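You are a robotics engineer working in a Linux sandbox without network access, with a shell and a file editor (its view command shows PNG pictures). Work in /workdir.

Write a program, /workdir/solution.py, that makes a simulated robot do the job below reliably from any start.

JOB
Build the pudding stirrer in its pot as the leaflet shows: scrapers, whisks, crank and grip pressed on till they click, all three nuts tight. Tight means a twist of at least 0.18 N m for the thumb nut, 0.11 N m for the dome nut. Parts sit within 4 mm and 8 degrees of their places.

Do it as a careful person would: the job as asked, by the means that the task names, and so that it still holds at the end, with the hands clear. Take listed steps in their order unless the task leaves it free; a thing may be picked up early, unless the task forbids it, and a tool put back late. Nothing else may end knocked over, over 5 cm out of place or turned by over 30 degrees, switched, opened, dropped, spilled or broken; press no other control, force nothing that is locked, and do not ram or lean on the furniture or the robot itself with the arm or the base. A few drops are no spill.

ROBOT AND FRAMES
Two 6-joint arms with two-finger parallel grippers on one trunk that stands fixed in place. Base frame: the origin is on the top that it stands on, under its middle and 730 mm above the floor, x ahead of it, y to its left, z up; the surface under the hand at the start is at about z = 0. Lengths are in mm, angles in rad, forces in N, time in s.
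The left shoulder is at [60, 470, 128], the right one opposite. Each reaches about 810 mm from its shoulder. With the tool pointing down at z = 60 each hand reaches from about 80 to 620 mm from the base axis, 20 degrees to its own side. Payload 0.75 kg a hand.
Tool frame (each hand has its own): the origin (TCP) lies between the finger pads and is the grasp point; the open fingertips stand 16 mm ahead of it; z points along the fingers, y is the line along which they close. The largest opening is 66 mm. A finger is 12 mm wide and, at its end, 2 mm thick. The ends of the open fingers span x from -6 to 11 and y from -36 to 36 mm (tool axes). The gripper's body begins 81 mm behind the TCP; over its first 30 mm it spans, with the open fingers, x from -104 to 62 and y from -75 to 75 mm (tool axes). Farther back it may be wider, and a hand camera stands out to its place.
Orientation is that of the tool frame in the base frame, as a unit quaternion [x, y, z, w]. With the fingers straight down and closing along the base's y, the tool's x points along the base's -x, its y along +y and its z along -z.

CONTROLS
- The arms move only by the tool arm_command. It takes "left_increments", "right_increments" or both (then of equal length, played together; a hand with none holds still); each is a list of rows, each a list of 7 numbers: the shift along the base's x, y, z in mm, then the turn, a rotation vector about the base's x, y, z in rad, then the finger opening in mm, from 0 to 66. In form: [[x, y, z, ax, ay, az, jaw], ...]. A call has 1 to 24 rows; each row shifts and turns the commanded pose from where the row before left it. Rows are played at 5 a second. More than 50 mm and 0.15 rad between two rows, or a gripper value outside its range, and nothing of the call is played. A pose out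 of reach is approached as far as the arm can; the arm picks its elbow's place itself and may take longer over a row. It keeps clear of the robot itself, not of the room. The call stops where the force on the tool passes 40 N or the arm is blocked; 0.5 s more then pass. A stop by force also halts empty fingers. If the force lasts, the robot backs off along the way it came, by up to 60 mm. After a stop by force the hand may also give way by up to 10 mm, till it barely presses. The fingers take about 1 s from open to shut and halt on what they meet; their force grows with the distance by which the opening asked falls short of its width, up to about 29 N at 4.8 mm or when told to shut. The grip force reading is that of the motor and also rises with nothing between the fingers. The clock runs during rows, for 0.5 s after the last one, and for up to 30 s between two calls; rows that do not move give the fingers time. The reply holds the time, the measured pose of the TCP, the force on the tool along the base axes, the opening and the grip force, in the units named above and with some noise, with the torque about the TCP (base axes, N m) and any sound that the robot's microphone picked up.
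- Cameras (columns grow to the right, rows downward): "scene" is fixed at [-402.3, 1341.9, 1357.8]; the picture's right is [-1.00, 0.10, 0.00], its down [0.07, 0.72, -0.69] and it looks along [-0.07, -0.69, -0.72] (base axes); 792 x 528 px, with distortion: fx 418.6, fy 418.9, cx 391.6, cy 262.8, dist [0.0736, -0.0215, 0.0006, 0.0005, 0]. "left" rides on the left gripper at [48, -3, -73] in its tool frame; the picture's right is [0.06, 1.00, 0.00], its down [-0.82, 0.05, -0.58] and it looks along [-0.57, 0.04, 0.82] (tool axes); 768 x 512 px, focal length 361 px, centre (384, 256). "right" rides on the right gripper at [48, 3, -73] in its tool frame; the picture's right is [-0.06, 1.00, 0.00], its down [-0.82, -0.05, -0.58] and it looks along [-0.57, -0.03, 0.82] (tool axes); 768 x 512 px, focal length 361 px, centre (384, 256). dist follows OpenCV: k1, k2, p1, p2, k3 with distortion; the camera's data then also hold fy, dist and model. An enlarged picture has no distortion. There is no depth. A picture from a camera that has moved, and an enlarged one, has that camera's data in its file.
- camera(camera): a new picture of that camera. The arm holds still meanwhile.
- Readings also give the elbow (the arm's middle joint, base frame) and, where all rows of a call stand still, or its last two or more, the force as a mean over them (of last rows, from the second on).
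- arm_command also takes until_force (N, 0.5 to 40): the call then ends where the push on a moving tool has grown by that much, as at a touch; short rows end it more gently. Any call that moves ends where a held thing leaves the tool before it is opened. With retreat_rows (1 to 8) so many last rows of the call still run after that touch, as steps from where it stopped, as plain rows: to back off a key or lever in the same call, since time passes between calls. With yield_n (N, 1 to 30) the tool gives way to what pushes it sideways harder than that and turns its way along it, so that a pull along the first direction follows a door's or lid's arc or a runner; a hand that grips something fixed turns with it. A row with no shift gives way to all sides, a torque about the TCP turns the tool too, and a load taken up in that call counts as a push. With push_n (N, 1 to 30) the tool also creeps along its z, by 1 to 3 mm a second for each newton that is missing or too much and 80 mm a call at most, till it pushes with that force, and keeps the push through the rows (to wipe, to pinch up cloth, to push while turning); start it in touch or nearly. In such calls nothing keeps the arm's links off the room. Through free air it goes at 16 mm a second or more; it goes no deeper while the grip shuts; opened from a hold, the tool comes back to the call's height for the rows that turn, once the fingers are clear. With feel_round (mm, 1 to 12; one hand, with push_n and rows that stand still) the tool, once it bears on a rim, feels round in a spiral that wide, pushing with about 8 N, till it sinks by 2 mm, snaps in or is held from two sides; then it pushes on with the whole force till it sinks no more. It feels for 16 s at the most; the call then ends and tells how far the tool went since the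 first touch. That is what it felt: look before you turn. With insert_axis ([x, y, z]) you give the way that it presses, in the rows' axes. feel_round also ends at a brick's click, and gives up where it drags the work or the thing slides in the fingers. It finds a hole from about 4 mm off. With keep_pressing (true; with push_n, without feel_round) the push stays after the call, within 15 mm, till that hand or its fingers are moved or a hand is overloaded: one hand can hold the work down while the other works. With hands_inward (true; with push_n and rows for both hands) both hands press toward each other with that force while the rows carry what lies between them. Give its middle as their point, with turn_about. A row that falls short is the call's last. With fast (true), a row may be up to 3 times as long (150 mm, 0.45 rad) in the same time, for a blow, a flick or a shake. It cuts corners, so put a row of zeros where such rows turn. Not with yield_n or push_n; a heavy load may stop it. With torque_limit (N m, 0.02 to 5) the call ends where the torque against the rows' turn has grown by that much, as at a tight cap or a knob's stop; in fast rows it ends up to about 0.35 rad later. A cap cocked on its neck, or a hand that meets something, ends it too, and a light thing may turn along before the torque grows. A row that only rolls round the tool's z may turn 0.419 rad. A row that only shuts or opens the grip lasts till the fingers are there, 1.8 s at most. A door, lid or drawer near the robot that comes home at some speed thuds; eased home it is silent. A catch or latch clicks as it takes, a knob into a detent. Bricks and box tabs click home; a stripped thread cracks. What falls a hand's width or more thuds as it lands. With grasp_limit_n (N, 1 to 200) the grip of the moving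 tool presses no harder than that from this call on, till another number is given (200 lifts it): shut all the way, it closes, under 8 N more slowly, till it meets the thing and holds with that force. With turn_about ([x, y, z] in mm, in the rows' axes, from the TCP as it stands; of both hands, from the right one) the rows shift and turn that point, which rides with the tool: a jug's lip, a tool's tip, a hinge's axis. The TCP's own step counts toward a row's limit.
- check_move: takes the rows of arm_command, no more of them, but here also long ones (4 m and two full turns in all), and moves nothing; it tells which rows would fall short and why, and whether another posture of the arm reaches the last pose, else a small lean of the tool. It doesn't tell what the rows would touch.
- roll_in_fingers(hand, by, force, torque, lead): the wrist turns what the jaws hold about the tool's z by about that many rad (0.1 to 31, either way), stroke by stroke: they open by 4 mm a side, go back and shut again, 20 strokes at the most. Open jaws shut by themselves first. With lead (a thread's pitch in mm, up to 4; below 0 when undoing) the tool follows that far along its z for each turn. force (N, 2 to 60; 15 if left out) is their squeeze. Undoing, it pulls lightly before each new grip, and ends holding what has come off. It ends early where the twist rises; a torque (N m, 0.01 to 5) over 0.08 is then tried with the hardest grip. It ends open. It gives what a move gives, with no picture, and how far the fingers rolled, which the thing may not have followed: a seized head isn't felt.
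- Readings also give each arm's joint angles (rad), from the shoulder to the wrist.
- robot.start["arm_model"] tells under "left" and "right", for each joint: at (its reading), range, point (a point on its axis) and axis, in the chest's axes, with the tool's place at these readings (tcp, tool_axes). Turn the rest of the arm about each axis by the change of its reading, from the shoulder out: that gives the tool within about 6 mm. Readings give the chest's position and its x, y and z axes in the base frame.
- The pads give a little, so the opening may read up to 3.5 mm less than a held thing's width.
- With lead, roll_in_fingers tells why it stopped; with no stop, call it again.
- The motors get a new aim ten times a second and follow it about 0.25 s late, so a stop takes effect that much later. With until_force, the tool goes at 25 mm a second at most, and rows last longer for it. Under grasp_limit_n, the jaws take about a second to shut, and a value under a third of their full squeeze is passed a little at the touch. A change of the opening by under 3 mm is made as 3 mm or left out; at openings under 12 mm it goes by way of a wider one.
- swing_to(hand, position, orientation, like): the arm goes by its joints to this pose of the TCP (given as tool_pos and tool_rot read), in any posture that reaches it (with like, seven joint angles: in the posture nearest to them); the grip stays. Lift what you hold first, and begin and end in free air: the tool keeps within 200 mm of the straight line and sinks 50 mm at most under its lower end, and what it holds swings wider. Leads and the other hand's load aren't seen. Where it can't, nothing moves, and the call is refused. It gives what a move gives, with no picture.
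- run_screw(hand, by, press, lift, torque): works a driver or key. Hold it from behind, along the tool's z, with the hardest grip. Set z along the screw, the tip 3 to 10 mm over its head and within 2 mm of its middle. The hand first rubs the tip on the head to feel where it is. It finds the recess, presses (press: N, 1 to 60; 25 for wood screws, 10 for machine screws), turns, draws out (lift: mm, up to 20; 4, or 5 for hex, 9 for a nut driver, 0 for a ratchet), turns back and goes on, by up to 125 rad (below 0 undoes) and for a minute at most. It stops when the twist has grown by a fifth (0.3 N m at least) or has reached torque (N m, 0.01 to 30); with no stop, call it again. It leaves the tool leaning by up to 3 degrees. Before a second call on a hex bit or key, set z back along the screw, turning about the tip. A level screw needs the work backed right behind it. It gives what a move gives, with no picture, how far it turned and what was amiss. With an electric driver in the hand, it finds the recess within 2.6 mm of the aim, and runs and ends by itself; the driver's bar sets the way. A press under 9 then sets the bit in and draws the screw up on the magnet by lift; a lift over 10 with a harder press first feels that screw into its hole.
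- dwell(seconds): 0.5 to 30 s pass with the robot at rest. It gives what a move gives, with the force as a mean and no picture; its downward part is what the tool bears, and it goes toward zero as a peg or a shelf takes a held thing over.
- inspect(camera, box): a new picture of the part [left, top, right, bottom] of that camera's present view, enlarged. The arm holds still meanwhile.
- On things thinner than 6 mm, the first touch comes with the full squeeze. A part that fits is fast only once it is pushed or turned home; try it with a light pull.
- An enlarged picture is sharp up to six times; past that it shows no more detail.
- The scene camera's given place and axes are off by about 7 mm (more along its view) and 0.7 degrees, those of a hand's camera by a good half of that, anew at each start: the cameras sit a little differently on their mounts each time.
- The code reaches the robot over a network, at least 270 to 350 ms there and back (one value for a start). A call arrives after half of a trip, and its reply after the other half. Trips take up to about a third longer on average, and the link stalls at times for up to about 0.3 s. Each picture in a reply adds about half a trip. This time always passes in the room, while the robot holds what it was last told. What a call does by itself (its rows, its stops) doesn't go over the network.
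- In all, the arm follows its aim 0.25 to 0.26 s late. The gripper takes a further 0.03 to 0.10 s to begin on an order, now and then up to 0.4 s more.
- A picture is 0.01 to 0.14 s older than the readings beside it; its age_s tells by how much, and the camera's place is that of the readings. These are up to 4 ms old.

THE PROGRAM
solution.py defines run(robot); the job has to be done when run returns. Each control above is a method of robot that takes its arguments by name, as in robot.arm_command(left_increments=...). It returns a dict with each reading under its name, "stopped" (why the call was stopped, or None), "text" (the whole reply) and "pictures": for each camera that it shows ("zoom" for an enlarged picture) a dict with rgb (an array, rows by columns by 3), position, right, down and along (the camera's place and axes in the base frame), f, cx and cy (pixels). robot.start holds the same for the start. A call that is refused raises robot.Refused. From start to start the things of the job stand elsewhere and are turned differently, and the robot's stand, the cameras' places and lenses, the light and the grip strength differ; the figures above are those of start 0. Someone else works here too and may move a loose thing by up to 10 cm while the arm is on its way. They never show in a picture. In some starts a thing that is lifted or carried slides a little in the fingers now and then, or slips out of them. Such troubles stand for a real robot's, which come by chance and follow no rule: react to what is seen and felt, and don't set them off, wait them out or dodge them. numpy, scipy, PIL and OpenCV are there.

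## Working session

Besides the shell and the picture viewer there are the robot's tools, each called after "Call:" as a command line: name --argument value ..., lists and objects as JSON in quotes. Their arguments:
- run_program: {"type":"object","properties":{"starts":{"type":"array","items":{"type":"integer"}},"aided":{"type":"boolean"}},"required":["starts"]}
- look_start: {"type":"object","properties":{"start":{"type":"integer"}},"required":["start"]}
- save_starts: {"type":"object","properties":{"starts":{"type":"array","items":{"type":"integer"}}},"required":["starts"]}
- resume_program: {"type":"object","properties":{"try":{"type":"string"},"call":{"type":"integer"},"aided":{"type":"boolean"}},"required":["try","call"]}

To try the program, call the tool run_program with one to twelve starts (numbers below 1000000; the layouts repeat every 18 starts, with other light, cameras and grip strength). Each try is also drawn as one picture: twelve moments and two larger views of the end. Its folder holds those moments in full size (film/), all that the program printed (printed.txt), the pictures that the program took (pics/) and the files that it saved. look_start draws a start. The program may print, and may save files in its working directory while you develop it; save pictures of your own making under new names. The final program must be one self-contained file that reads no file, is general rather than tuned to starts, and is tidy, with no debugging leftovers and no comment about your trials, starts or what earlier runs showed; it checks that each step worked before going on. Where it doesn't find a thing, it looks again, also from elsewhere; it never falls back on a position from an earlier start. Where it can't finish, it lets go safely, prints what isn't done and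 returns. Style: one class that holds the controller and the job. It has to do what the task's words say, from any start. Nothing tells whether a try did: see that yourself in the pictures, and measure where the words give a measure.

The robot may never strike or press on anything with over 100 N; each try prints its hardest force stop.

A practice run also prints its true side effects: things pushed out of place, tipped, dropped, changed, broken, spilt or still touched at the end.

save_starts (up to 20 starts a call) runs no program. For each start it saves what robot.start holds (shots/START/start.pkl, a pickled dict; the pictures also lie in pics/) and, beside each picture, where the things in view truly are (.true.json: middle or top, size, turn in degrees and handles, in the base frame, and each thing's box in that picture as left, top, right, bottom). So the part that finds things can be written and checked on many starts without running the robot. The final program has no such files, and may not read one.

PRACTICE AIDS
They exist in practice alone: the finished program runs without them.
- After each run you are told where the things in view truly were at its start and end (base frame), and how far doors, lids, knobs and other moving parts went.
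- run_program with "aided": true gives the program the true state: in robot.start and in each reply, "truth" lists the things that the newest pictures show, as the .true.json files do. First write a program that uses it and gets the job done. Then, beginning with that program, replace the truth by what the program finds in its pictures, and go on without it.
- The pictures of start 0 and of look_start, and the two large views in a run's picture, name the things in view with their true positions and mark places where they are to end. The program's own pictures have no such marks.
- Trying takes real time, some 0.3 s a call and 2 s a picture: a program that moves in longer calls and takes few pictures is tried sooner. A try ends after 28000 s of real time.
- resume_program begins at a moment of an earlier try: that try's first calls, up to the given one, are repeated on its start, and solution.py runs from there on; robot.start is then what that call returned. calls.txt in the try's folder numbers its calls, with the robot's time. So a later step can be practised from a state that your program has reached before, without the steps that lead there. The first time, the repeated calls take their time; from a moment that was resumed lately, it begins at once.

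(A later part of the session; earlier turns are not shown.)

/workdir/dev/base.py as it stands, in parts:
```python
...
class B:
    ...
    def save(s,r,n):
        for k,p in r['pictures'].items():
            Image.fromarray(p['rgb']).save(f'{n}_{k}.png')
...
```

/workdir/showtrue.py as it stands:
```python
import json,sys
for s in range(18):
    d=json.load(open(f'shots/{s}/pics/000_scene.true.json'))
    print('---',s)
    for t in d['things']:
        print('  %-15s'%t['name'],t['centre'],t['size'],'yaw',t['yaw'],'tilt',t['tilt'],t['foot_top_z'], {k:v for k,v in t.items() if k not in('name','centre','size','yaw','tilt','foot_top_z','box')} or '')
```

View /workdir/pics/m0.png

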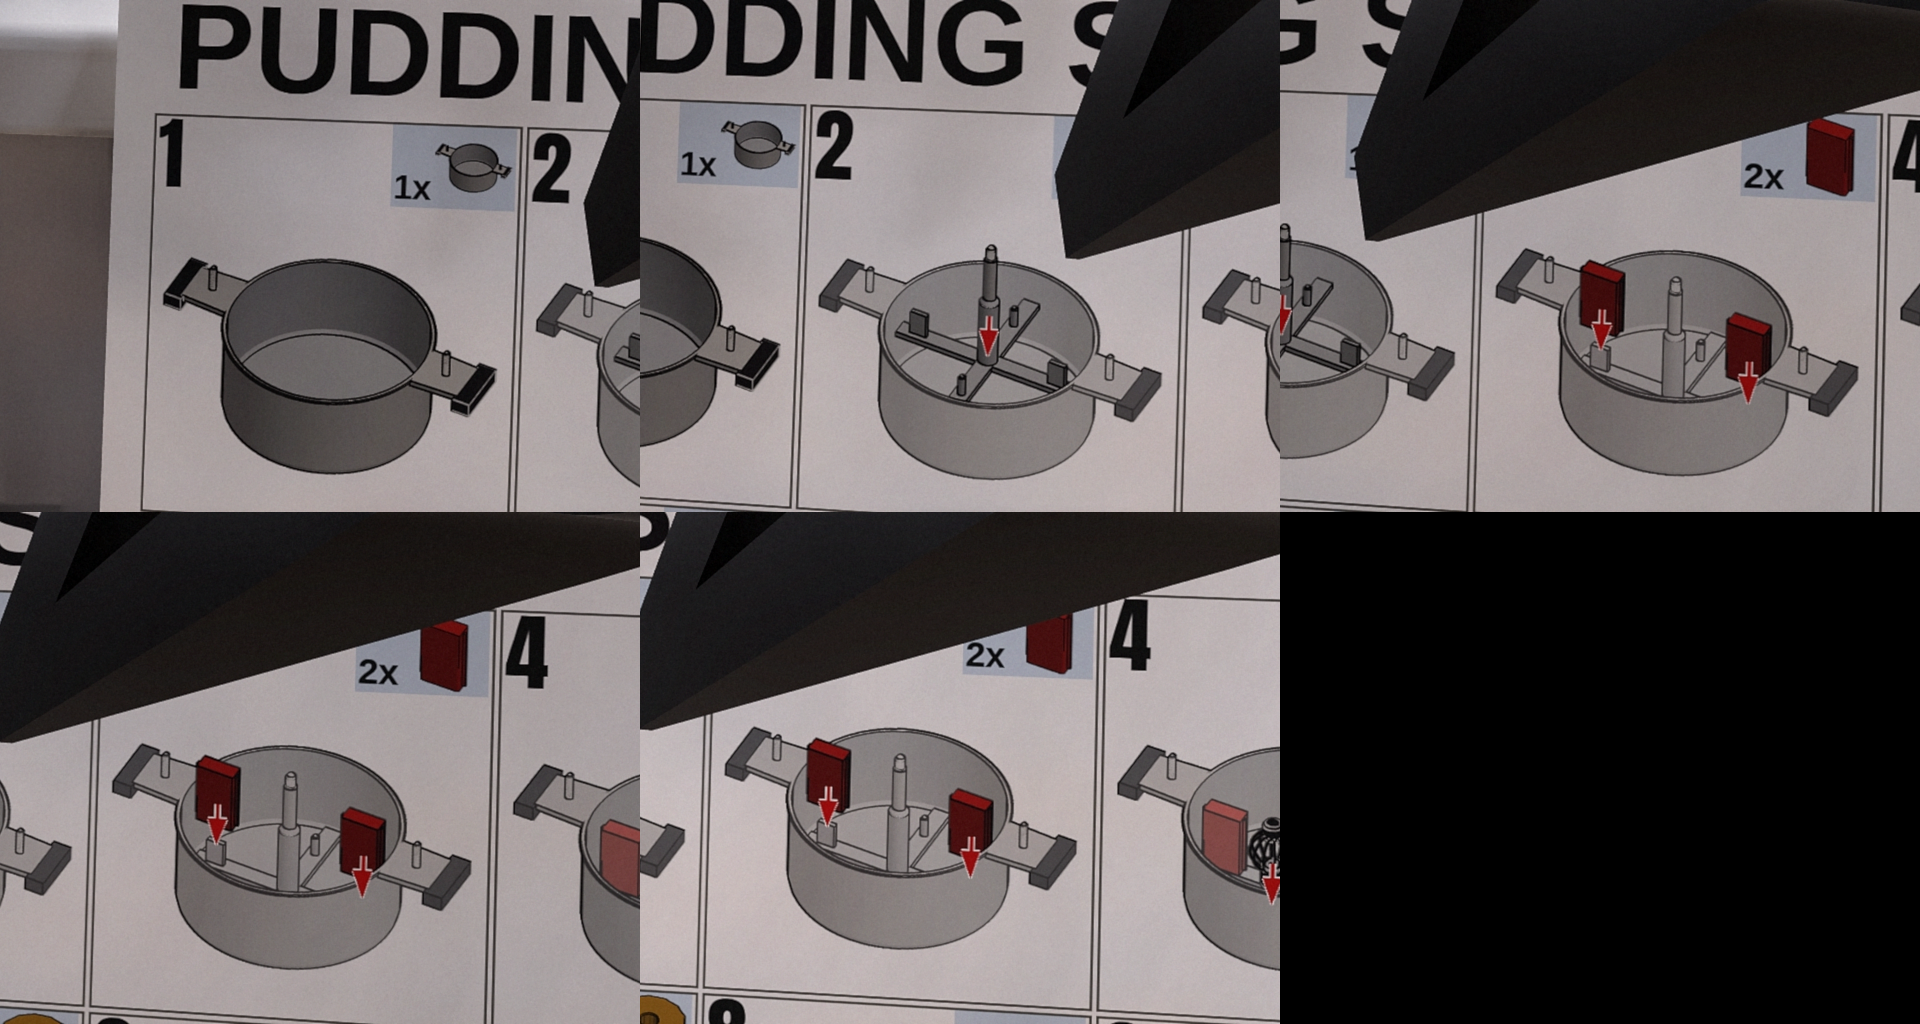

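View /workdir/pics/m1.png

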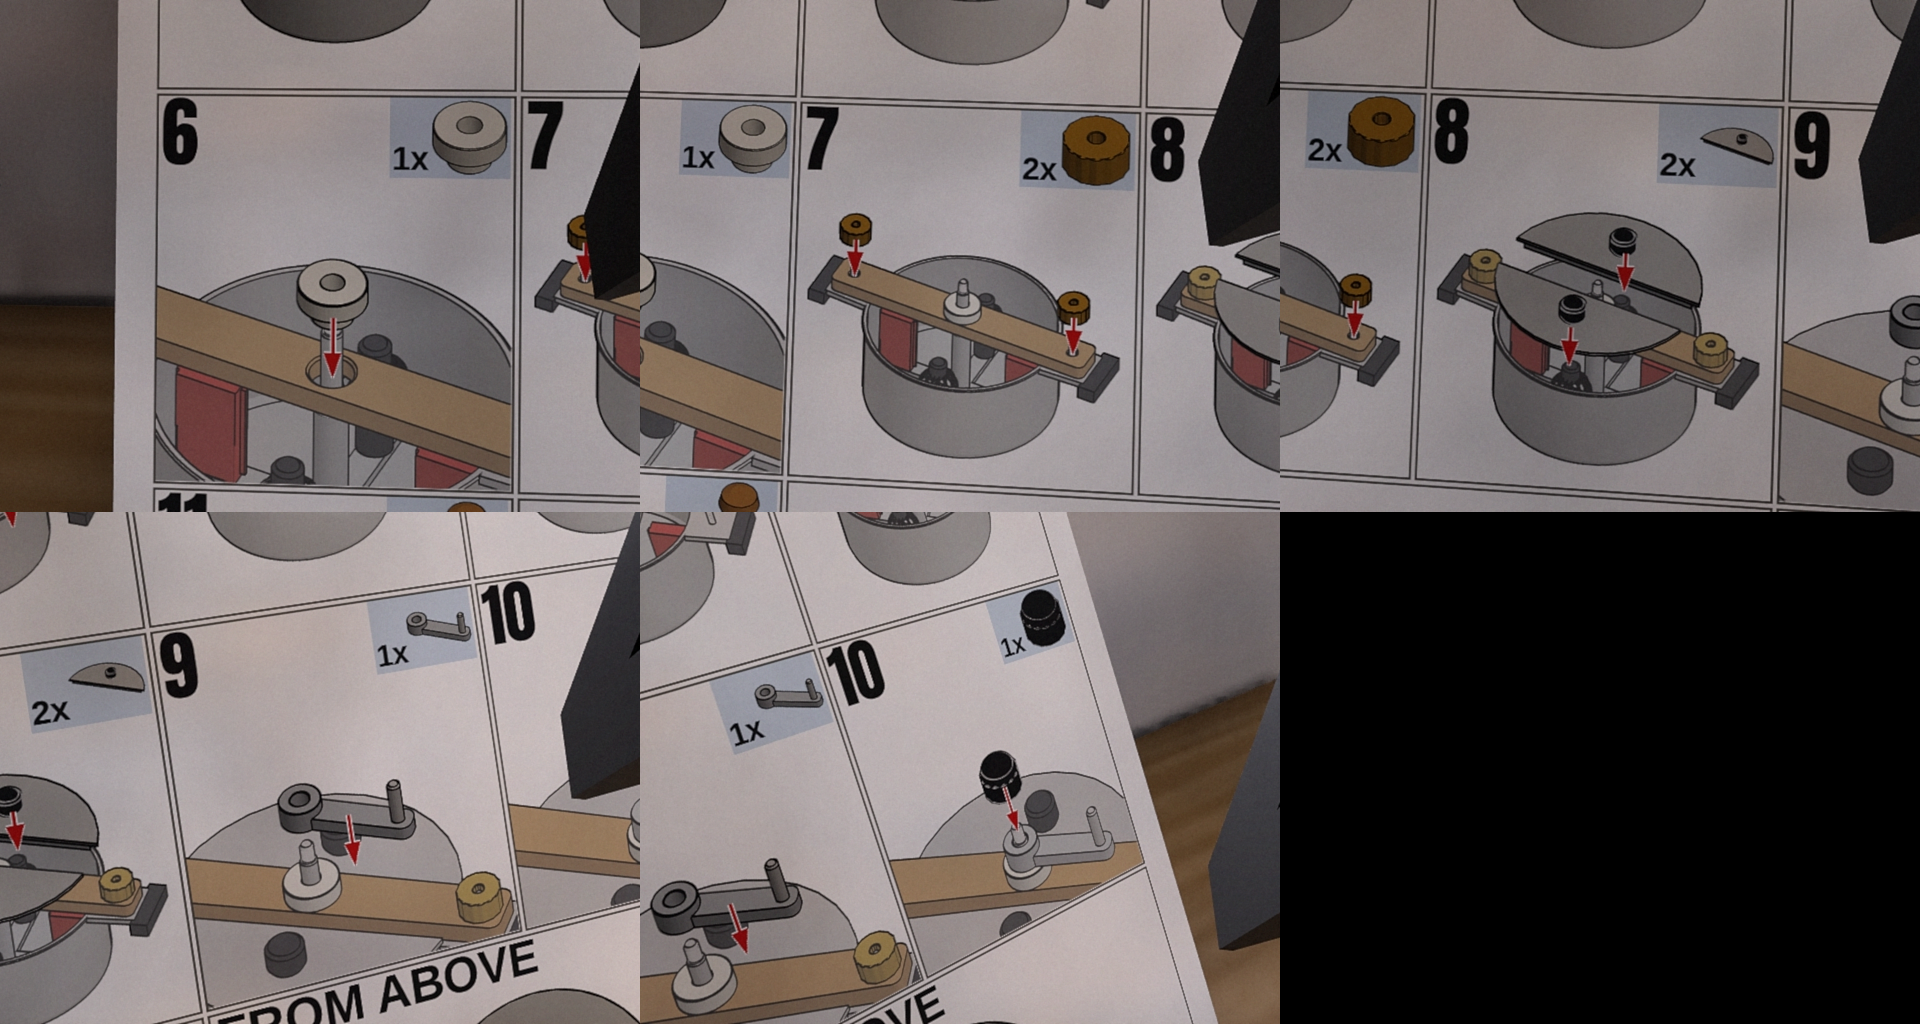

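View /workdir/pics/m2.png

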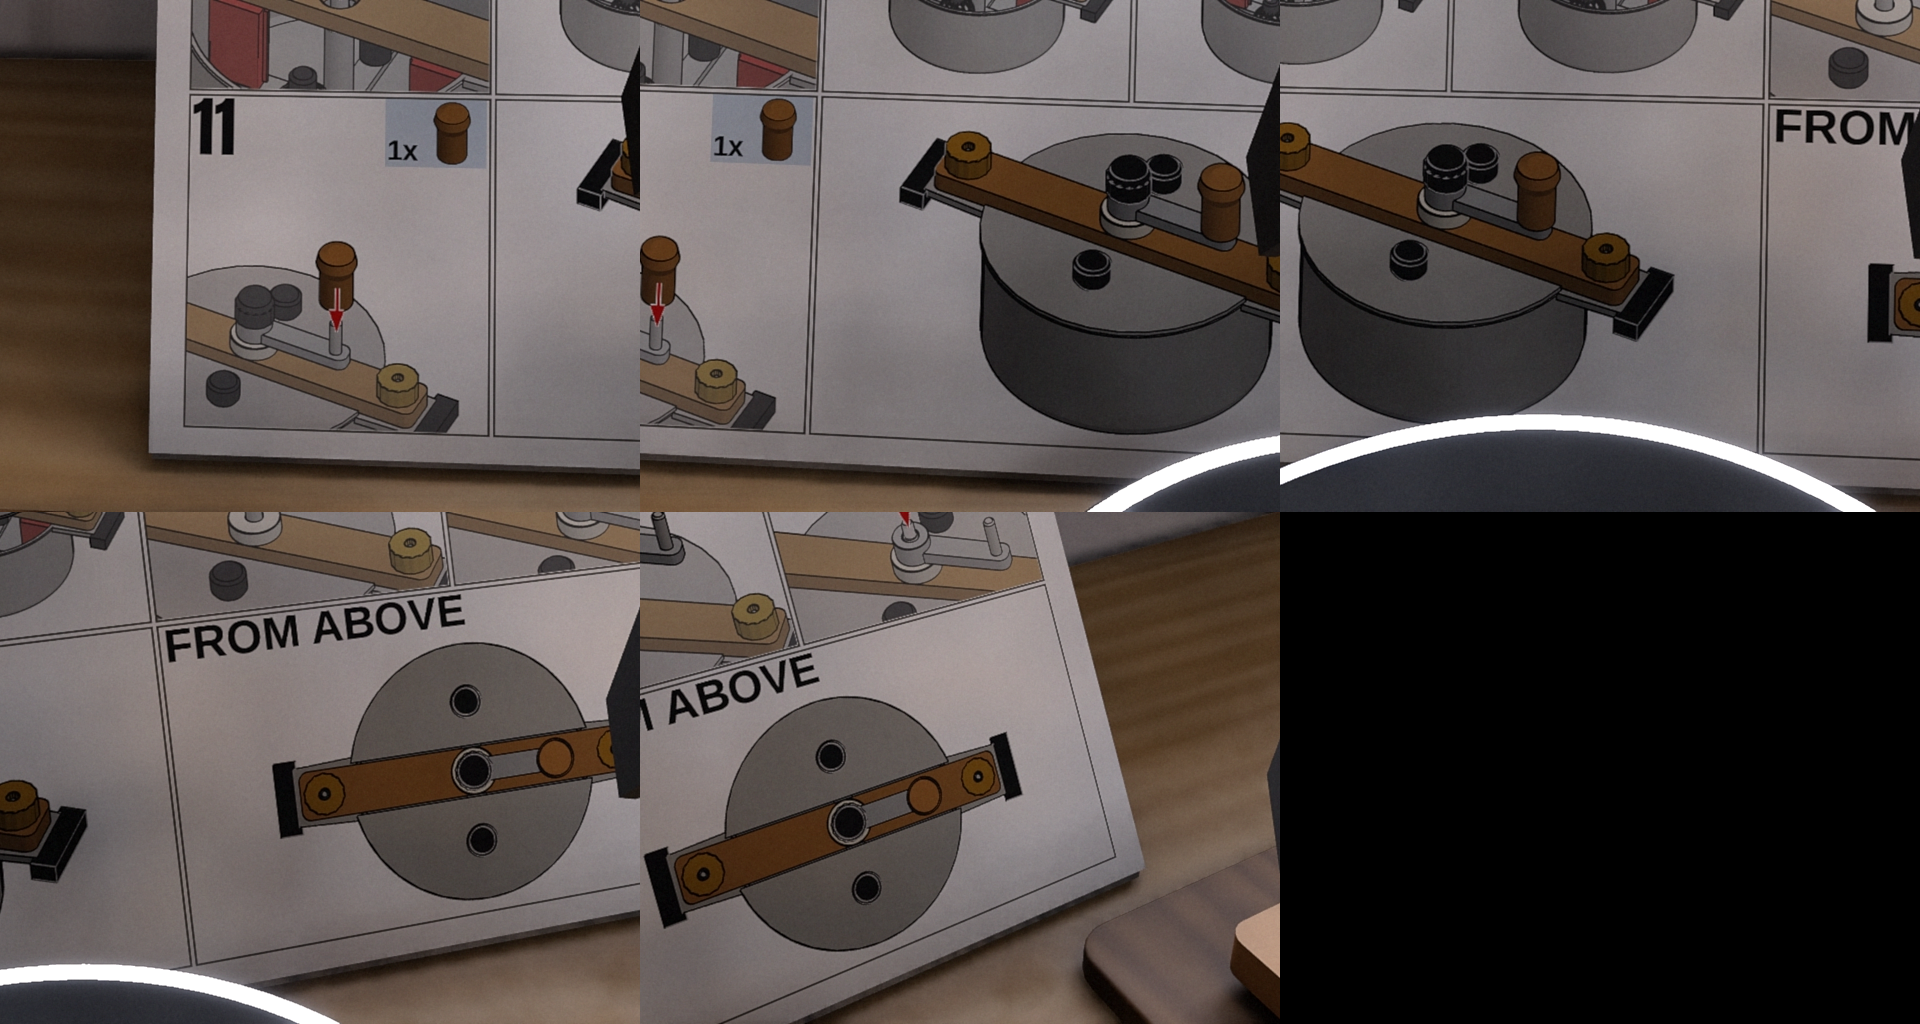

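```bash
cd /workdir; pip list 2>/dev/null | head -40; which gcc g++ cc; python3 -c "
from PIL import Image
W=Image.new('RGB',(480*4,320*4))
k=0
for s in [2,4,6,9,11,12,14,16]:
  for c in ['right','left']:
    W.paste(Image.open(f'shots/{s}/pics/000_{c}.png').resize((480,320),Image.LANCZOS),((k%4)*480,(k//4)*320));k+=1
W.save('pics/m.png')
"
```

```text
which: no gcc in (/usr/local/sbin:/usr/local/bin:/usr/sbin:/usr/bin:/sbin:/bin)
which: no g++ in (/usr/local/sbin:/usr/local/bin:/usr/sbin:/usr/bin:/sbin:/bin)
which: no cc in (/usr/local/sbin:/usr/local/bin:/usr/sbin:/usr/bin:/sbin:/bin)
```

View /workdir/pics/m.png

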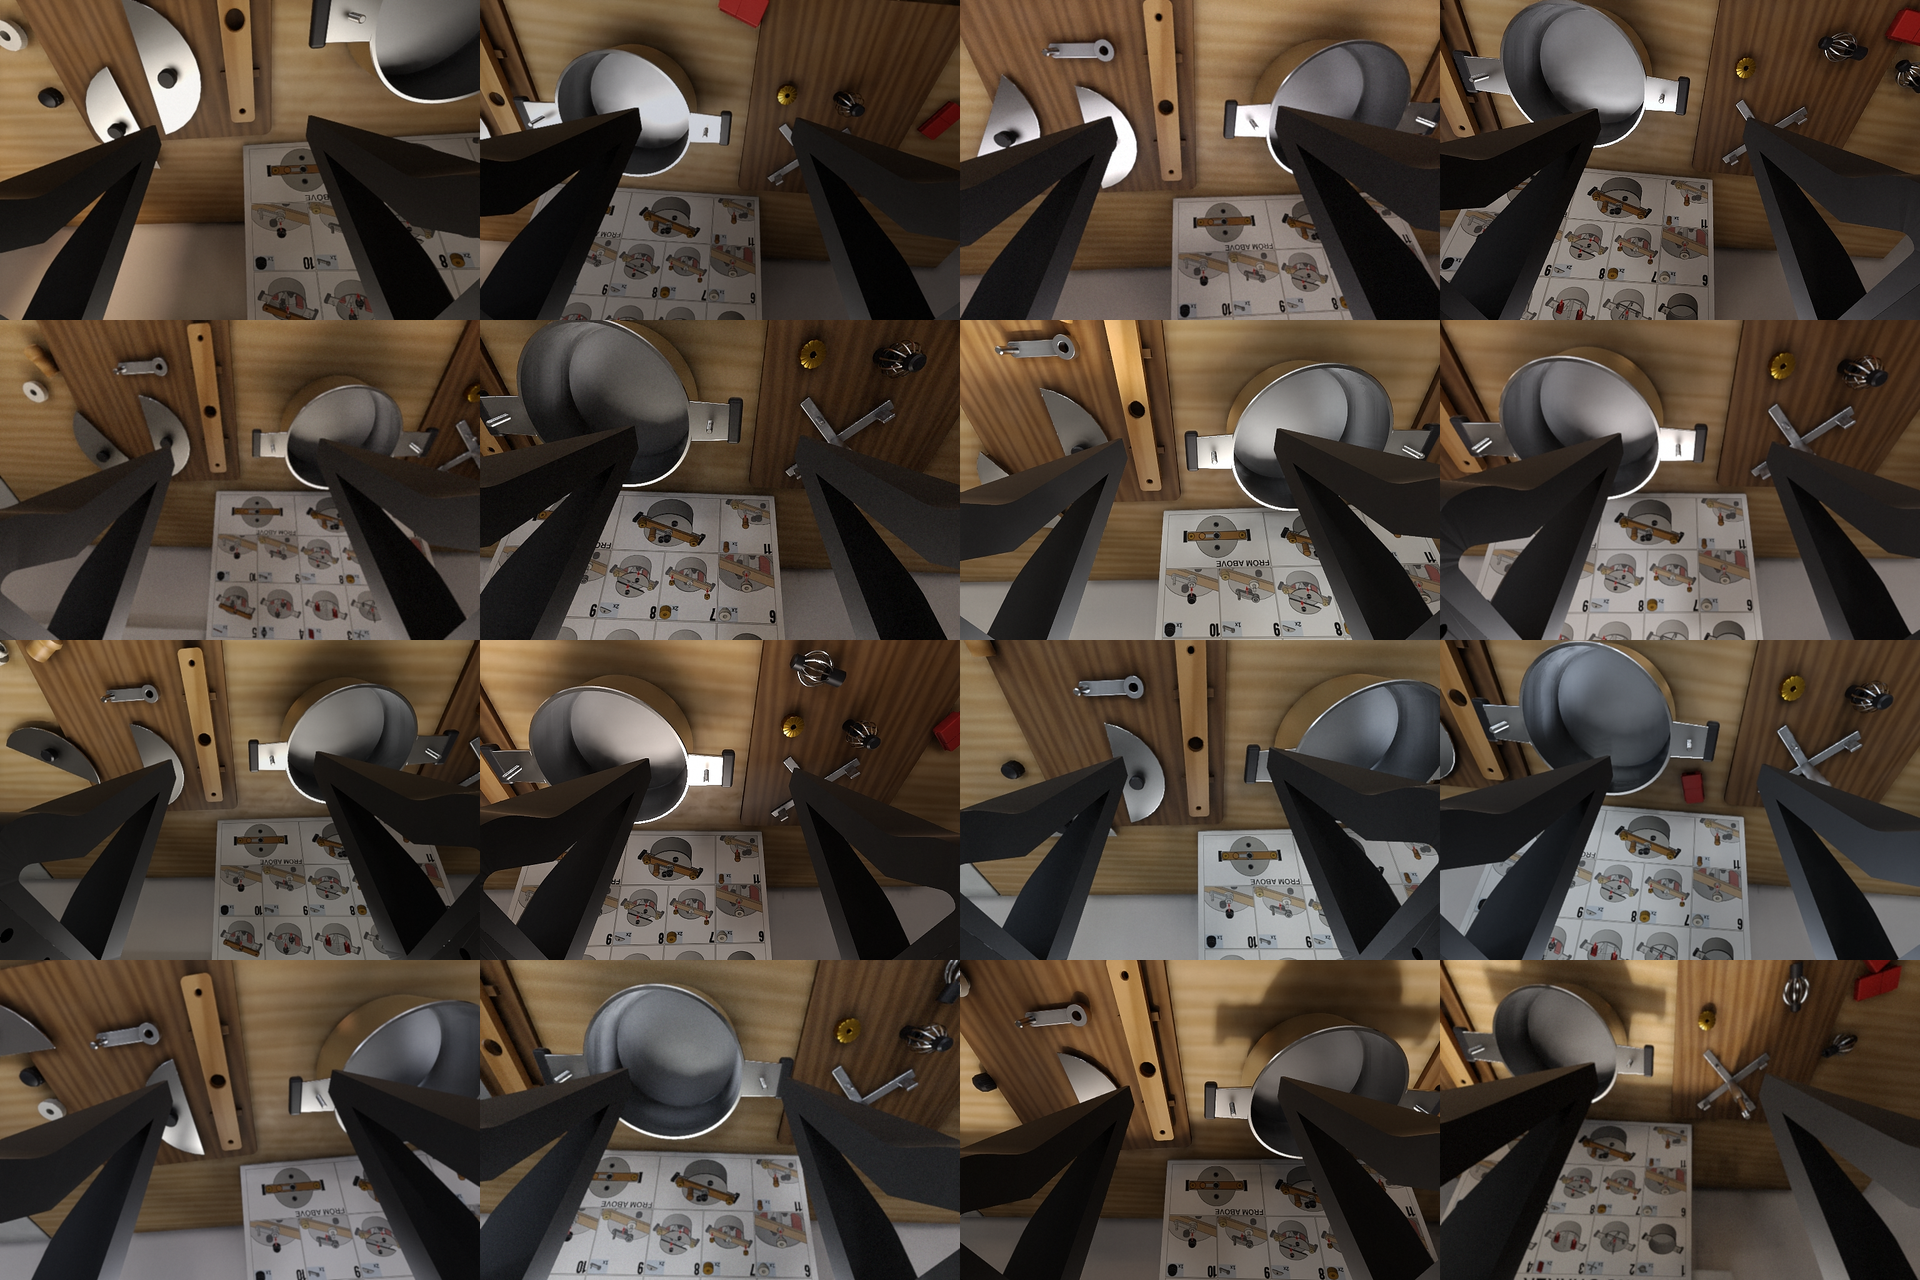

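```bash
cd /workdir; df -h . | tail -1
cat > dev/base.py <<'E'
import numpy as np, pickle, json
from PIL import Image
from scipy.spatial.transform import Rotation as Rot
DOWN=np.array([[-1.,0,0],[0,1,0],[0,0,-1]])
def rz(a): return Rot.from_rotvec([0,0,a]).as_matrix()
def ry(a): return Rot.from_rotvec([0,a,0]).as_matrix()
def rx(a): return Rot.from_rotvec([a,0,0]).as_matrix()
def proj(p,X):
    d=np.asarray(X,float)-p['position']
    z=d@p['along']
    return np.stack([p['cx']+p['f']*(d@p['right'])/z, p['cy']+p['f']*(d@p['down'])/z],-1)
class Log:
    def __init__(s,robot):
        s._r=robot; s.start=robot.start; s.Refused=robot.Refused; s._f=open('log.pkl','wb'); s.tag=''; s._put('start',{},robot.start)
    def _put(s,n,kw,r):
        q={k:v for k,v in r.items() if k!='pictures'}
        q['pictures']={c:{a:b for a,b in p.items() if a!='rgb'} for c,p in r.get('pictures',{}).items()}
        pickle.dump((n,kw,q,s.tag),s._f); s._f.flush()
    def __getattr__(s,n):
        def call(**kw):
            r=getattr(s._r,n)(**kw); s._put(n,kw,r); return r
        return call
class B:
    def __init__(s,robot):
        s.r=Log(robot); s.last=robot.start; s.jaw={'left':66,'right':66}; s.n=0
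        s.T={}
        for t in robot.start.get('truth',[]): s.T.setdefault(t['name'],[]).append(t)
    def pose(s,h):
        return np.array(s.last[h+'_tool_pos'],float), Rot.from_quat(s.last[h+'_tool_rot']).as_matrix()
    def move(s,h,p,R=None,jaw=None,step=40,**kw):
        p0,R0=s.pose(h)
        if R is None: R=R0
        if jaw is not None: s.jaw[h]=jaw
        d=np.array(p)-p0; w=Rot.from_matrix(R@R0.T).as_rotvec()
        n=int(max(1,np.ceil(np.linalg.norm(d)/step),np.ceil(np.linalg.norm(w)/0.14)))
        rows=[[*(d/n),*(w/n),s.jaw[h]]]*n
        rows=[[float(v) for v in r] for r in rows]
        for i in range(0,n,24):
            s.last=s.r.arm_command(**{h+'_increments':rows[i:i+24]},**kw)
            if s.last['stopped']: print('stopped',s.last['stopped']); break
        return s.last
    def cam(s,h):
        r=s.r.camera(camera=h); s.camr=r; return r['pictures'][h]
    def zoom(s,h,u,v,w):
        u=np.clip(u,w*1.5,768-w*1.5); v=np.clip(v,w,512-w)
        return s.r.inspect(camera=h,box=[int(u-w*1.5),int(v-w),int(u+w*1.5),int(v+w)])['pictures']['zoom']
E
cat dev/base.py > solution.py; cat >> solution.py <<'E'
def run(robot):
    b=B(robot); rng=np.random.default_rng(1)
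    r=b.move('right',[250,-330,300])
    for h,sg in (('left',1),('right',-1)):
        for i in range(36):
            p=np.array([rng.uniform(230,420),sg*rng.uniform(-20,300),rng.uniform(190,300)])
            yaw=np.arctan2(15-p[1],600-p[0])+rng.uniform(-.5,.5)
            R=rz(yaw)@ry(-rng.uniform(0,.6))@rx(rng.uniform(-.3,.3))@DOWN
            b.move(h,p,R)
            b.r.tag='cal'; b.cam(h); b.r.tag=''
        b.move(h,[250,sg*330,300],DOWN)
E
```

```text
/dev/vda        252G  1.5G   80G   2% /
```

Call:
run_program --starts '[4,9]' --aided true

```text
start 4: the program ran to its end; ended at 173 s after 147 calls; force stops 0; side effects: none; picture: runs/007_start4/film.png
truly, at the start (base frame, mm): stirring pot middle [365.0, 15.0, 52.0], turned -90.0 degrees; stirrer paddle middle [435.0, 290.0, 71.0], turned -45.0 degrees; half lid middle [418.0, -277.0, 22.0], turned 1.0 degrees; half lid middle [409.0, -420.0, 22.0], turned -36.0 degrees; wooden bridge middle [363.0, -194.0, 24.0], turned 1.0 degrees; shaft bush middle [283.0, -473.0, 11.0], turned 106.0 degrees; pot scraper middle [257.0, 437.0, 17.0], turned -4.0 degrees; whisk cage middle [290.0, 349.0, 27.0], turned 33.0 degrees; thumb nut middle [330.0, 230.0, 17.0], turned -90.0 degrees; pot scraper middle [210.0, 171.0, 14.0], turned 178.0 degrees; whisk cage middle [314.0, 475.0, 17.0], turned 62.0 degrees; thumb nut middle [151.0, 200.0, 7.0], turned -124.0 degrees; stirrer crank middle [294.0, -292.0, 27.0], turned -89.0 degrees; dome nut middle [173.0, -413.0, 10.0], turned -164.0 degrees; wooden grip middle [115.0, -254.0, 12.0], turned -160.0 degrees; bridge board middle [364.0, -294.0, 9.0], turned -89.0 degrees
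truly, at the end (base frame, mm): stirring pot middle [365.0, 15.0, 52.0], turned -90.0 degrees; stirrer paddle middle [435.0, 290.0, 71.0], turned -45.0 degrees; half lid middle [418.0, -277.0, 22.0], turned 1.0 degrees; half lid middle [409.0, -420.0, 22.0], turned -36.0 degrees; wooden bridge middle [363.0, -194.0, 24.0], turned 1.0 degrees; shaft bush middle [283.0, -473.0, 11.0], turned 106.0 degrees; pot scraper middle [257.0, 437.0, 17.0], turned -4.0 degrees; whisk cage middle [290.0, 349.0, 27.0], turned 33.0 degrees; thumb nut middle [330.0, 230.0, 17.0], turned -90.0 degrees; pot scraper middle [210.0, 171.0, 14.0], turned 178.0 degrees; whisk cage middle [314.0, 475.0, 17.0], turned 62.0 degrees; stirrer crank middle [294.0, -292.0, 27.0], turned -89.0 degrees; dome nut middle [173.0, -413.0, 10.0], turned -164.0 degrees; wooden grip middle [115.0, -254.0, 12.0], turned -160.0 degrees; paddle board middle [365.0, 310.0, 5.0], turned -90.0 degrees; bridge board middle [364.0, -294.0, 9.0], turned -89.0 degrees

start 9: the program ran to its end; ended at 180 s after 147 calls; force stops 0; side effects: none; picture: runs/007_start9/film.png
truly, at the start (base frame, mm): stirring pot middle [404.0, 8.0, 52.0], turned -90.0 degrees; stirrer paddle middle [435.0, 290.0, 71.0], turned -45.0 degrees; half lid middle [420.0, -274.0, 22.0], turned 0.0 degrees; half lid middle [507.0, -418.0, 22.0], turned -150.0 degrees; wooden bridge middle [365.0, -190.0, 24.0], turned 0.0 degrees; shaft bush middle [167.0, -397.0, 11.0], turned 96.0 degrees; pot scraper middle [232.0, 476.0, 7.0], turned 12.0 degrees; whisk cage middle [330.0, 310.0, 41.0], turned -90.0 degrees; thumb nut middle [330.0, 230.0, 17.0], turned -90.0 degrees; pot scraper middle [248.0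, 273.0, 17.0], turned 80.0 degrees; whisk cage middle [190.0, 422.0, 17.0], turned 142.0 degrees; stirrer crank middle [295.0, -288.0, 27.0], turned -90.0 degrees; dome nut middle [244.0, -416.0, 20.0], turned 102.0 degrees; wooden grip middle [249.0, -245.0, 23.0], turned -27.0 degrees; bridge board middle [365.0, -290.0, 9.0], turned -90.0 degrees; paddle board middle [365.0, 310.0, 5.0], turned -90.0 degrees
truly, at the end (base frame, mm): stirring pot middle [404.0, 8.0, 52.0], turned -90.0 degrees; stirrer paddle middle [435.0, 290.0, 71.0], turned -45.0 degrees; half lid middle [420.0, -274.0, 22.0], turned 0.0 degrees; half lid middle [507.0, -418.0, 22.0], turned -150.0 degrees; wooden bridge middle [365.0, -190.0, 24.0], turned 0.0 degrees; shaft bush middle [167.0, -397.0, 11.0], turned 96.0 degrees; pot scraper middle [232.0, 476.0, 7.0], turned 12.0 degrees; whisk cage middle [330.0, 310.0, 41.0], turned -90.0 degrees; thumb nut middle [330.0, 230.0, 17.0], turned -90.0 degrees; pot scraper middle [248.0, 273.0, 17.0], turned 80.0 degrees; whisk cage middle [190.0, 422.0, 17.0], turned 142.0 degrees; stirrer crank middle [295.0, -288.0, 27.0], turned -90.0 degrees; dome nut middle [244.0, -416.0, 20.0], turned 102.0 degrees; wooden grip middle [249.0, -245.0, 23.0], turned -27.0 degrees; paddle board middle [365.0, 310.0, 5.0], turned -90.0 degrees; bridge board middle [365.0, -290.0, 9.0], turned -90.0 degrees
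```

```bash
cd /workdir; ls runs; ls runs/*start4
```

```text
002_start1
003_start0
004_start0
005_start0
006_start0
007_start4
007_start9
calls.txt
film
film.png
log.pkl
pics
printed.txt
solution.py
```

```bash
cd /workdir; cat > dev/tools.py <<'E'
import pickle, glob, numpy as np, cv2, json
from PIL import Image
from scipy.spatial.transform import Rotation as Rot
np.set_printoptions(precision=2,suppress=True,linewidth=180)
def load(run):
    L=[]
    with open(f'{run}/log.pkl','rb') as f:
        while True:
            try: L.append(pickle.load(f))
            except EOFError: break
    files=sorted([x for x in glob.glob(f'{run}/pics/*.png') if not x.split('/')[-1].startswith('000_')],key=lambda x:int(x.split('/')[-1].split('_')[0]))
    pics=[]
    k=0
    for i,(n,kw,r,tag) in enumerate(L):
        if n=='start': 
            continue
        for c,p in r['pictures'].items():
            p['file']=files[k]; k+=1; p['call']=i; p['tag']=tag; p['r']=r; p['hand']=kw.get('camera'); p['kind']=c
            pics.append(p)
    return L,pics
def rgb(p): return np.array(Image.open(p['file']).convert('RGB'))
def camT(p):
    R=np.stack([p['right'],p['down'],p['along']],1); U,_,V=np.linalg.svd(R)
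    return U@V,np.array(p['position'],float)
def montage(ims,cols,out,size=None):
    ims=[Image.fromarray(m) if isinstance(m,np.ndarray) else m for m in ims]
    if size: ims=[m.resize(size,Image.LANCZOS) for m in ims]
    w,h=ims[0].size
    W=Image.new('RGB',(w*cols,h*((len(ims)+cols-1)//cols)))
    for i,m in enumerate(ims): W.paste(m,((i%cols)*w,(i//cols)*h))
    W.save(out)
E
cat > dev/t1.py <<'E'
from tools import *
L,P=load('../runs/007_start4')
print(len(P)); print(P[0]['r']['text'][:300], P[0]['r'].keys())
montage([rgb(p) for p in P[0:72:6]],4,'../pics/m.png',(384,256))
E
cd dev; python3 t1.py
```

```text
72
taken dict_keys(['stopped', 'text', 'taken', 'truth', 'pictures'])
```

View /workdir/pics/m.png

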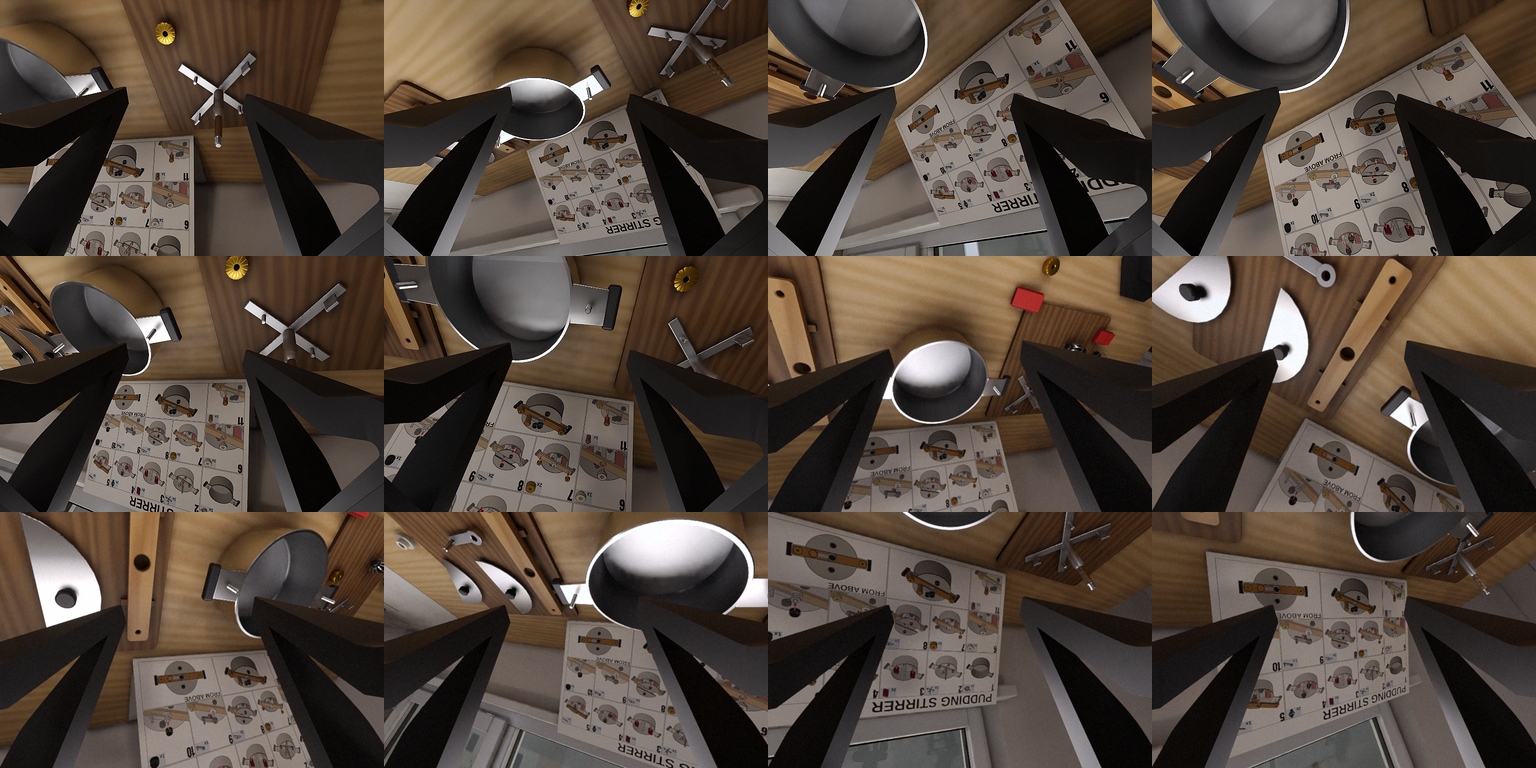

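```bash
cd /workdir/dev; cat > sfm.py <<'E'
from tools import *
from scipy.optimize import least_squares
from scipy.sparse import lil_matrix
import sys
F=361.4; K=np.array([[F,0,384],[0,F,256],[0,0,1.]])
def run(runname,ly):
    L,P=load(runname)
    P=[p for p in P if p['tag']=='cal']
    th=np.radians(60)
    O=np.array([541,ly+210,0.]); U=np.array([0,-1.,0]); V=np.array([np.cos(th),0,np.sin(th)])
    sc=1.6
    A=np.array([[1/sc,0,-40],[0,-1/sc,340],[0,0,1]])
    sift=cv2.SIFT_create(contrastThreshold=0.02)
    feats=[]
    for p in P:
        R,t=camT(p)
        H=K@R.T@np.stack([U,V,O-t],1)@A
        g=cv2.cvtColor(rgb(p),cv2.COLOR_RGB2GRAY)
        w=cv2.warpPerspective(g,H,(800,610),flags=cv2.INTER_CUBIC|cv2.WARP_INVERSE_MAP)
        w=np.clip(w.astype(float)*200/np.percentile(w,97),0,255).astype(np.uint8)
        k,d=sift.detectAndCompute(w,None)
        xy=np.array([q.pt for q in k]); uv=cv2.perspectiveTransform(xy[None],H)[0]
        feats.append((xy,uv,d)); p['w']=w
    bf=cv2.BFMatcher()
    par={}
    def find(a):
        while par.setdefault(a,a)!=a: a=par[a]
        return a
    n=len(P)
    for i in range(n):
        for j in [(i+k)%n for k in (1,2,3,5,8,13,21,34)]:
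            m=bf.knnMatch(feats[i][2],feats[j][2],k=2)
            m=[a for a,b in m if a.distance<0.7*b.distance and np.linalg.norm(feats[i][0][a.queryIdx]-feats[j][0][a.trainIdx])<150]
            if len(m)<20: continue
            a=np.array([feats[i][0][x.queryIdx] for x in m]); b=np.array([feats[j][0][x.trainIdx] for x in m])
            H,inl=cv2.findHomography(a,b,cv2.RANSAC,1.2)
            if inl is None or inl.sum()<18: continue
            for x,o in zip(m,inl[:,0]):
                if o: par[find((i,x.queryIdx))]=find((j,x.trainIdx))
    tr={}
    for a in list(par): tr.setdefault(find(a),[]).append(a)
    tr=[t for t in tr.values() if len(t)>=5 and len({a for a,b in t})==len(t)]
    X=np.array([np.mean([(A@[*feats[i][0][k],1])[:2] for i,k in t],0) for t in tr])
    ci=np.array([i for t in tr for i,k in t]); pi=np.array([j for j,t in enumerate(tr) for _ in t]); uv=np.array([feats[i][1][k] for t in tr for i,k in t])+0.5
    print(len(tr),len(ci),np.bincount(ci,minlength=n))
    R0=np.array([camT(p)[0] for p in P]); t0=np.array([camT(p)[1] for p in P])
    def un(x):
        c=x[:6*n].reshape(n,6); return Rot.from_rotvec(c[:,:3]*.01).as_matrix()@R0,t0+c[:,3:],x[6*n:].reshape(-1,2)
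    Rs,ts=R0.copy(),t0.copy()
    x=np.r_[np.zeros(6*n),X.ravel()]
    def res(x):
        R,t,X=un(x); W=O+X[:,:1]*U+X[:,1:]*V
        q=np.einsum('nji,nj->ni',R[ci],W[pi]-t[ci])
        return np.r_[(q[:,:2]/q[:,2:]*F+[384,256]-uv).ravel(),x[:6*n]*0.01]
    import scipy.sparse as sp, scipy.sparse.linalg as sl
    m=len(ci)
    for it in range(25):
        r=res(x); e=np.linalg.norm(r[:2*m].reshape(-1,2),axis=1); w=np.r_[np.repeat(1/np.sqrt(1+(e/max(.4,8*.7**it))**2),2),np.ones(6*n)]
        rows=[];cols=[];vals=[]
        for k in range(8):
            d=np.zeros_like(x)
            if k<6: d[k:6*n:6]=1e-4; col=ci*6+k
            else: d[6*n+k-6::2]=1e-4; col=6*n+pi*2+k-6
            J=(res(x+d)-r)[:2*m]/1e-4
            rows.append(np.arange(2*m));cols.append(np.repeat(col,2));vals.append(J)
        rows.append(2*m+np.arange(6*n));cols.append(np.arange(6*n));vals.append(np.full(6*n,.01))
        J=sp.diags(w)@sp.csr_matrix((np.concatenate(vals),(np.concatenate(rows),np.concatenate(cols))),shape=(len(r),len(x)))
        x=x-sl.spsolve((J.T@J+1e-6*sp.eye(len(x))).tocsc(),J.T@(w*r))
    print('median px',np.median(e))
    R,t,X=un(x)
    cnt=np.bincount(ci[e<1],minlength=n)
    out=[dict(hand=p['hand'],R=R[i],t=t[i],R0=R0[i],t0=t0[i],n=cnt[i],file=p['file'],call=p['call']) for i,p in enumerate(P)]
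    pickle.dump((out,O,U,V),open(runname+'/sfm.pkl','wb'))
    acc=[]
    for i,p in enumerate(P):
        if cnt[i]<40: continue
        H=np.array([[F,0,383.5],[0,F,255.5],[0,0,1.]])@R[i].T@np.stack([U,V,O-t[i]],1)@A
        g=cv2.cvtColor(rgb(p),cv2.COLOR_RGB2GRAY)
        w=cv2.warpPerspective(g,H,(800,610),flags=cv2.INTER_CUBIC|cv2.WARP_INVERSE_MAP).astype(float); w[w<50]=np.nan
        acc.append(w)
    Image.fromarray(np.nan_to_num(np.nanmedian(acc,0)*1.5).clip(0,255).astype(np.uint8)).save(runname+'/leaf.png')
if __name__=='__main__':
    run(sys.argv[1],float(sys.argv[2]))
E
time python3 sfm.py ../runs/007_start4 15 2>&1 | grep -v Warn; python3 sfm.py ../runs/007_start9 15 2>&1 | grep -v Warn
```

```text
  Image.fromarray(np.nan_to_num(np.nanmedian(acc,0)*1.5).clip(0,255).astype(np.uint8)).save(runname+'/leaf.png')
2510 37537 [359 468 410 701 575 538 554 718 406 552 646 418 611 387 611 337 666 555 344 670 539 502 598 404 685 221 292 739 416 688 271 494 427 630 416 521 428 486 580 556 534 737 227 629
 518 634 441 416 561 433 623 678 467 423 453 578 529 711 474 733 630 559 548 139 589 449 681 708 451 568 577 420]
median px 0.18782174398735005
  Image.fromarray(np.nan_to_num(np.nanmedian(acc,0)*1.5).clip(0,255).astype(np.uint8)).save(runname+'/leaf.png')
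2683 42424 [428 541 464 764 780 664 568 776 534 542 697 558 727 473 746 527 617 692 621 843 620 665 668 566 818 477 525 863 463 667 407 753 585 546 533 468 468 490 630 580 525 751 232 696
 552 713 330 395 437 396 770 571 547 518 487 699 578 824 560 798 688 638 534 170 671 503 727 600 440 698 577 445]
median px 0.18006349598357896
real	1m0.354s
user	1m33.028s
sys	0m2.471s
```

View /workdir/runs/007_start4/leaf.png

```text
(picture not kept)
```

```bash
cd /workdir/dev; cat > t2.py <<'E'
from tools import *
L,P=load('../runs/007_start4')
am=L[0][2]['arm_model']
def poe(h,q):
    m=am[h]; R=np.array(m['tool_axes']).T; t=np.array(m['tcp'],float)
    for i in range(6,-1,-1):
        if i==2: continue
        r=Rot.from_rotvec(np.array(m['axis'][i])*(q[i]-m['at'][i])).as_matrix(); c=np.array(m['point'][i])
        R=r@R; t=c+r@(t-c)
    return R,t+[0,0,128]
for h in ['left','right']:
    m=am[h]; q=np.zeros(7)
    pts=[np.array(p,float) for p in m['point']]; ax=[np.array(a) for a in m['axis']]
    R=np.array(m['tool_axes']).T; t=np.array(m['tcp'],float)
    for i in range(6,-1,-1):
        if i==2: continue
        r=Rot.from_rotvec(np.array(m['axis'][i])*(-m['at'][i])).as_matrix(); c=np.array(m['point'][i])
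        for j in range(i+1,7): pts[j]=c+r@(pts[j]-c); ax[j]=r@ax[j]
        R=r@R; t=c+r@(t-c)
    print(h); print(np.c_[np.array(pts),np.array(ax)]); print(R,t)
    E=[]
    for n,kw,r,tag in L:
        if n=='arm_command':
            R,t=poe(h,r[h+'_joint angles']); E.append(np.r_[t-r[h+'_tool_pos'],np.degrees(Rot.from_matrix(R@Rot.from_quat(r[h+'_tool_rot']).as_matrix().T).as_rotvec())])
    print(np.mean(E,0),np.std(E,0))
out,O,U,V=pickle.load(open('../runs/007_start4/sfm.pkl','rb'))
for o in out[::4]:
    print(o['hand'],o['t0'],o['t']-o['t0'],np.degrees(Rot.from_matrix(o['R']@o['R0'].T).as_rotvec()))
E
python3 t2.py
```

```text
left
[[ 60.   470.   -48.     0.     0.    -1.  ]
 [ 60.   470.     0.    -0.     1.     0.  ]
 [ 60.   470.     0.     0.     0.     0.  ]
 [119.45 469.99 300.07  -0.     1.     0.  ]
 [119.46 469.95 500.1    0.     0.    -1.  ]
 [119.51 470.04 600.12  -0.     1.     0.  ]
 [119.45 469.98 704.83   0.     0.    -1.  ]]
[[ 1.  0. -0.]
 [-0.  1. -0.]
 [ 0.  0.  1.]] [119.37 470.02 799.85]
[ 0.04  0.04 -0.1   0.04  0.03 -0.03] [0.23 0.17 0.33 0.06 0.07 0.06]
right
[[  60.   -470.    -48.      0.      0.      1.  ]
 [  60.   -470.      0.     -0.      1.      0.  ]
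 [  60.   -470.      0.      0.      0.      0.  ]
 [ 119.56 -469.98  300.08   -0.      1.     -0.  ]
 [ 119.62 -470.01  500.      0.      0.      1.  ]
 [ 119.56 -470.    600.02   -0.      1.      0.  ]
 [ 119.54 -469.98  704.83   -0.      0.      1.  ]]
[[ 1. -0. -0.]
 [ 0.  1.  0.]
 [ 0. -0.  1.]] [ 119.42 -469.98  799.84]
[-0.    0.03  0.03  0.02  0.01 -0.01] [0.22 0.2  0.28 0.05 0.07 0.06]
left [272.7 305.6 272.2] [-1.42  4.38  3.56] [-2.39  2.69  4.51]
left [369.6 239.1 311. ] [0.28 6.85 0.54] [-2.49  2.3   4.14]
left [203.8 240.  333. ] [-1.59  4.73  4.03] [-1.33  2.46  4.1 ]
left [338.1 165.7 298. ] [-0.21  7.25  0.58] [-2.47  3.24  4.05]
left [175.8 195.9 293. ] [-2.64  5.5   1.68] [-1.5   3.3   4.41]
left [302.  303.6 337.6] [-0.39  6.02  3.01] [-2.33  3.1   3.51]
left [266.9 267.5 271.6] [-0.91  5.36  3.38] [-2.37  3.45  4.18]
left [223.  353.6 324.7] [-2.19  5.18  2.82] [-2.72  3.31  3.42]
left [245.8 259.9 256.3] [-1.34  5.23  2.82] [-1.89  3.13  4.64]
right [186.6 -67.5 325.3] [ 3.63 -5.28 -1.51] [1.88 4.27 3.3 ]
right [ 190.2 -108.4  270.7] [ 2.53 -6.67 -5.63] [0.62 6.06 2.12]
right [318.7 -22.9 242.2] [ 7.94 -7.84 -7.02] [0.58 4.73 2.47]
right [ 309.1 -233.2  280.3] [ 4.38 -3.78 -0.7 ] [5.19 2.31 2.03]
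right [ 296.8 -103.8  274.7] [ 4.71 -4.25 -4.16] [2.21 3.77 2.39]
right [315.2 -68.  344.8] [ 7.29 -9.42 -2.48] [2.76 3.46 5.82]
right [315.7 -26.1 313.2] [ 7.66 -7.02 -5.36] [0.48 3.92 3.46]
right [ 210.1 -142.5  295.6] [ 2.14 -6.95 -7.11] [0.87 6.21 2.5 ]
right [238.9 -67.  348.6] [  5.58 -10.62  -6.94] [0.07 6.37 4.36]
```

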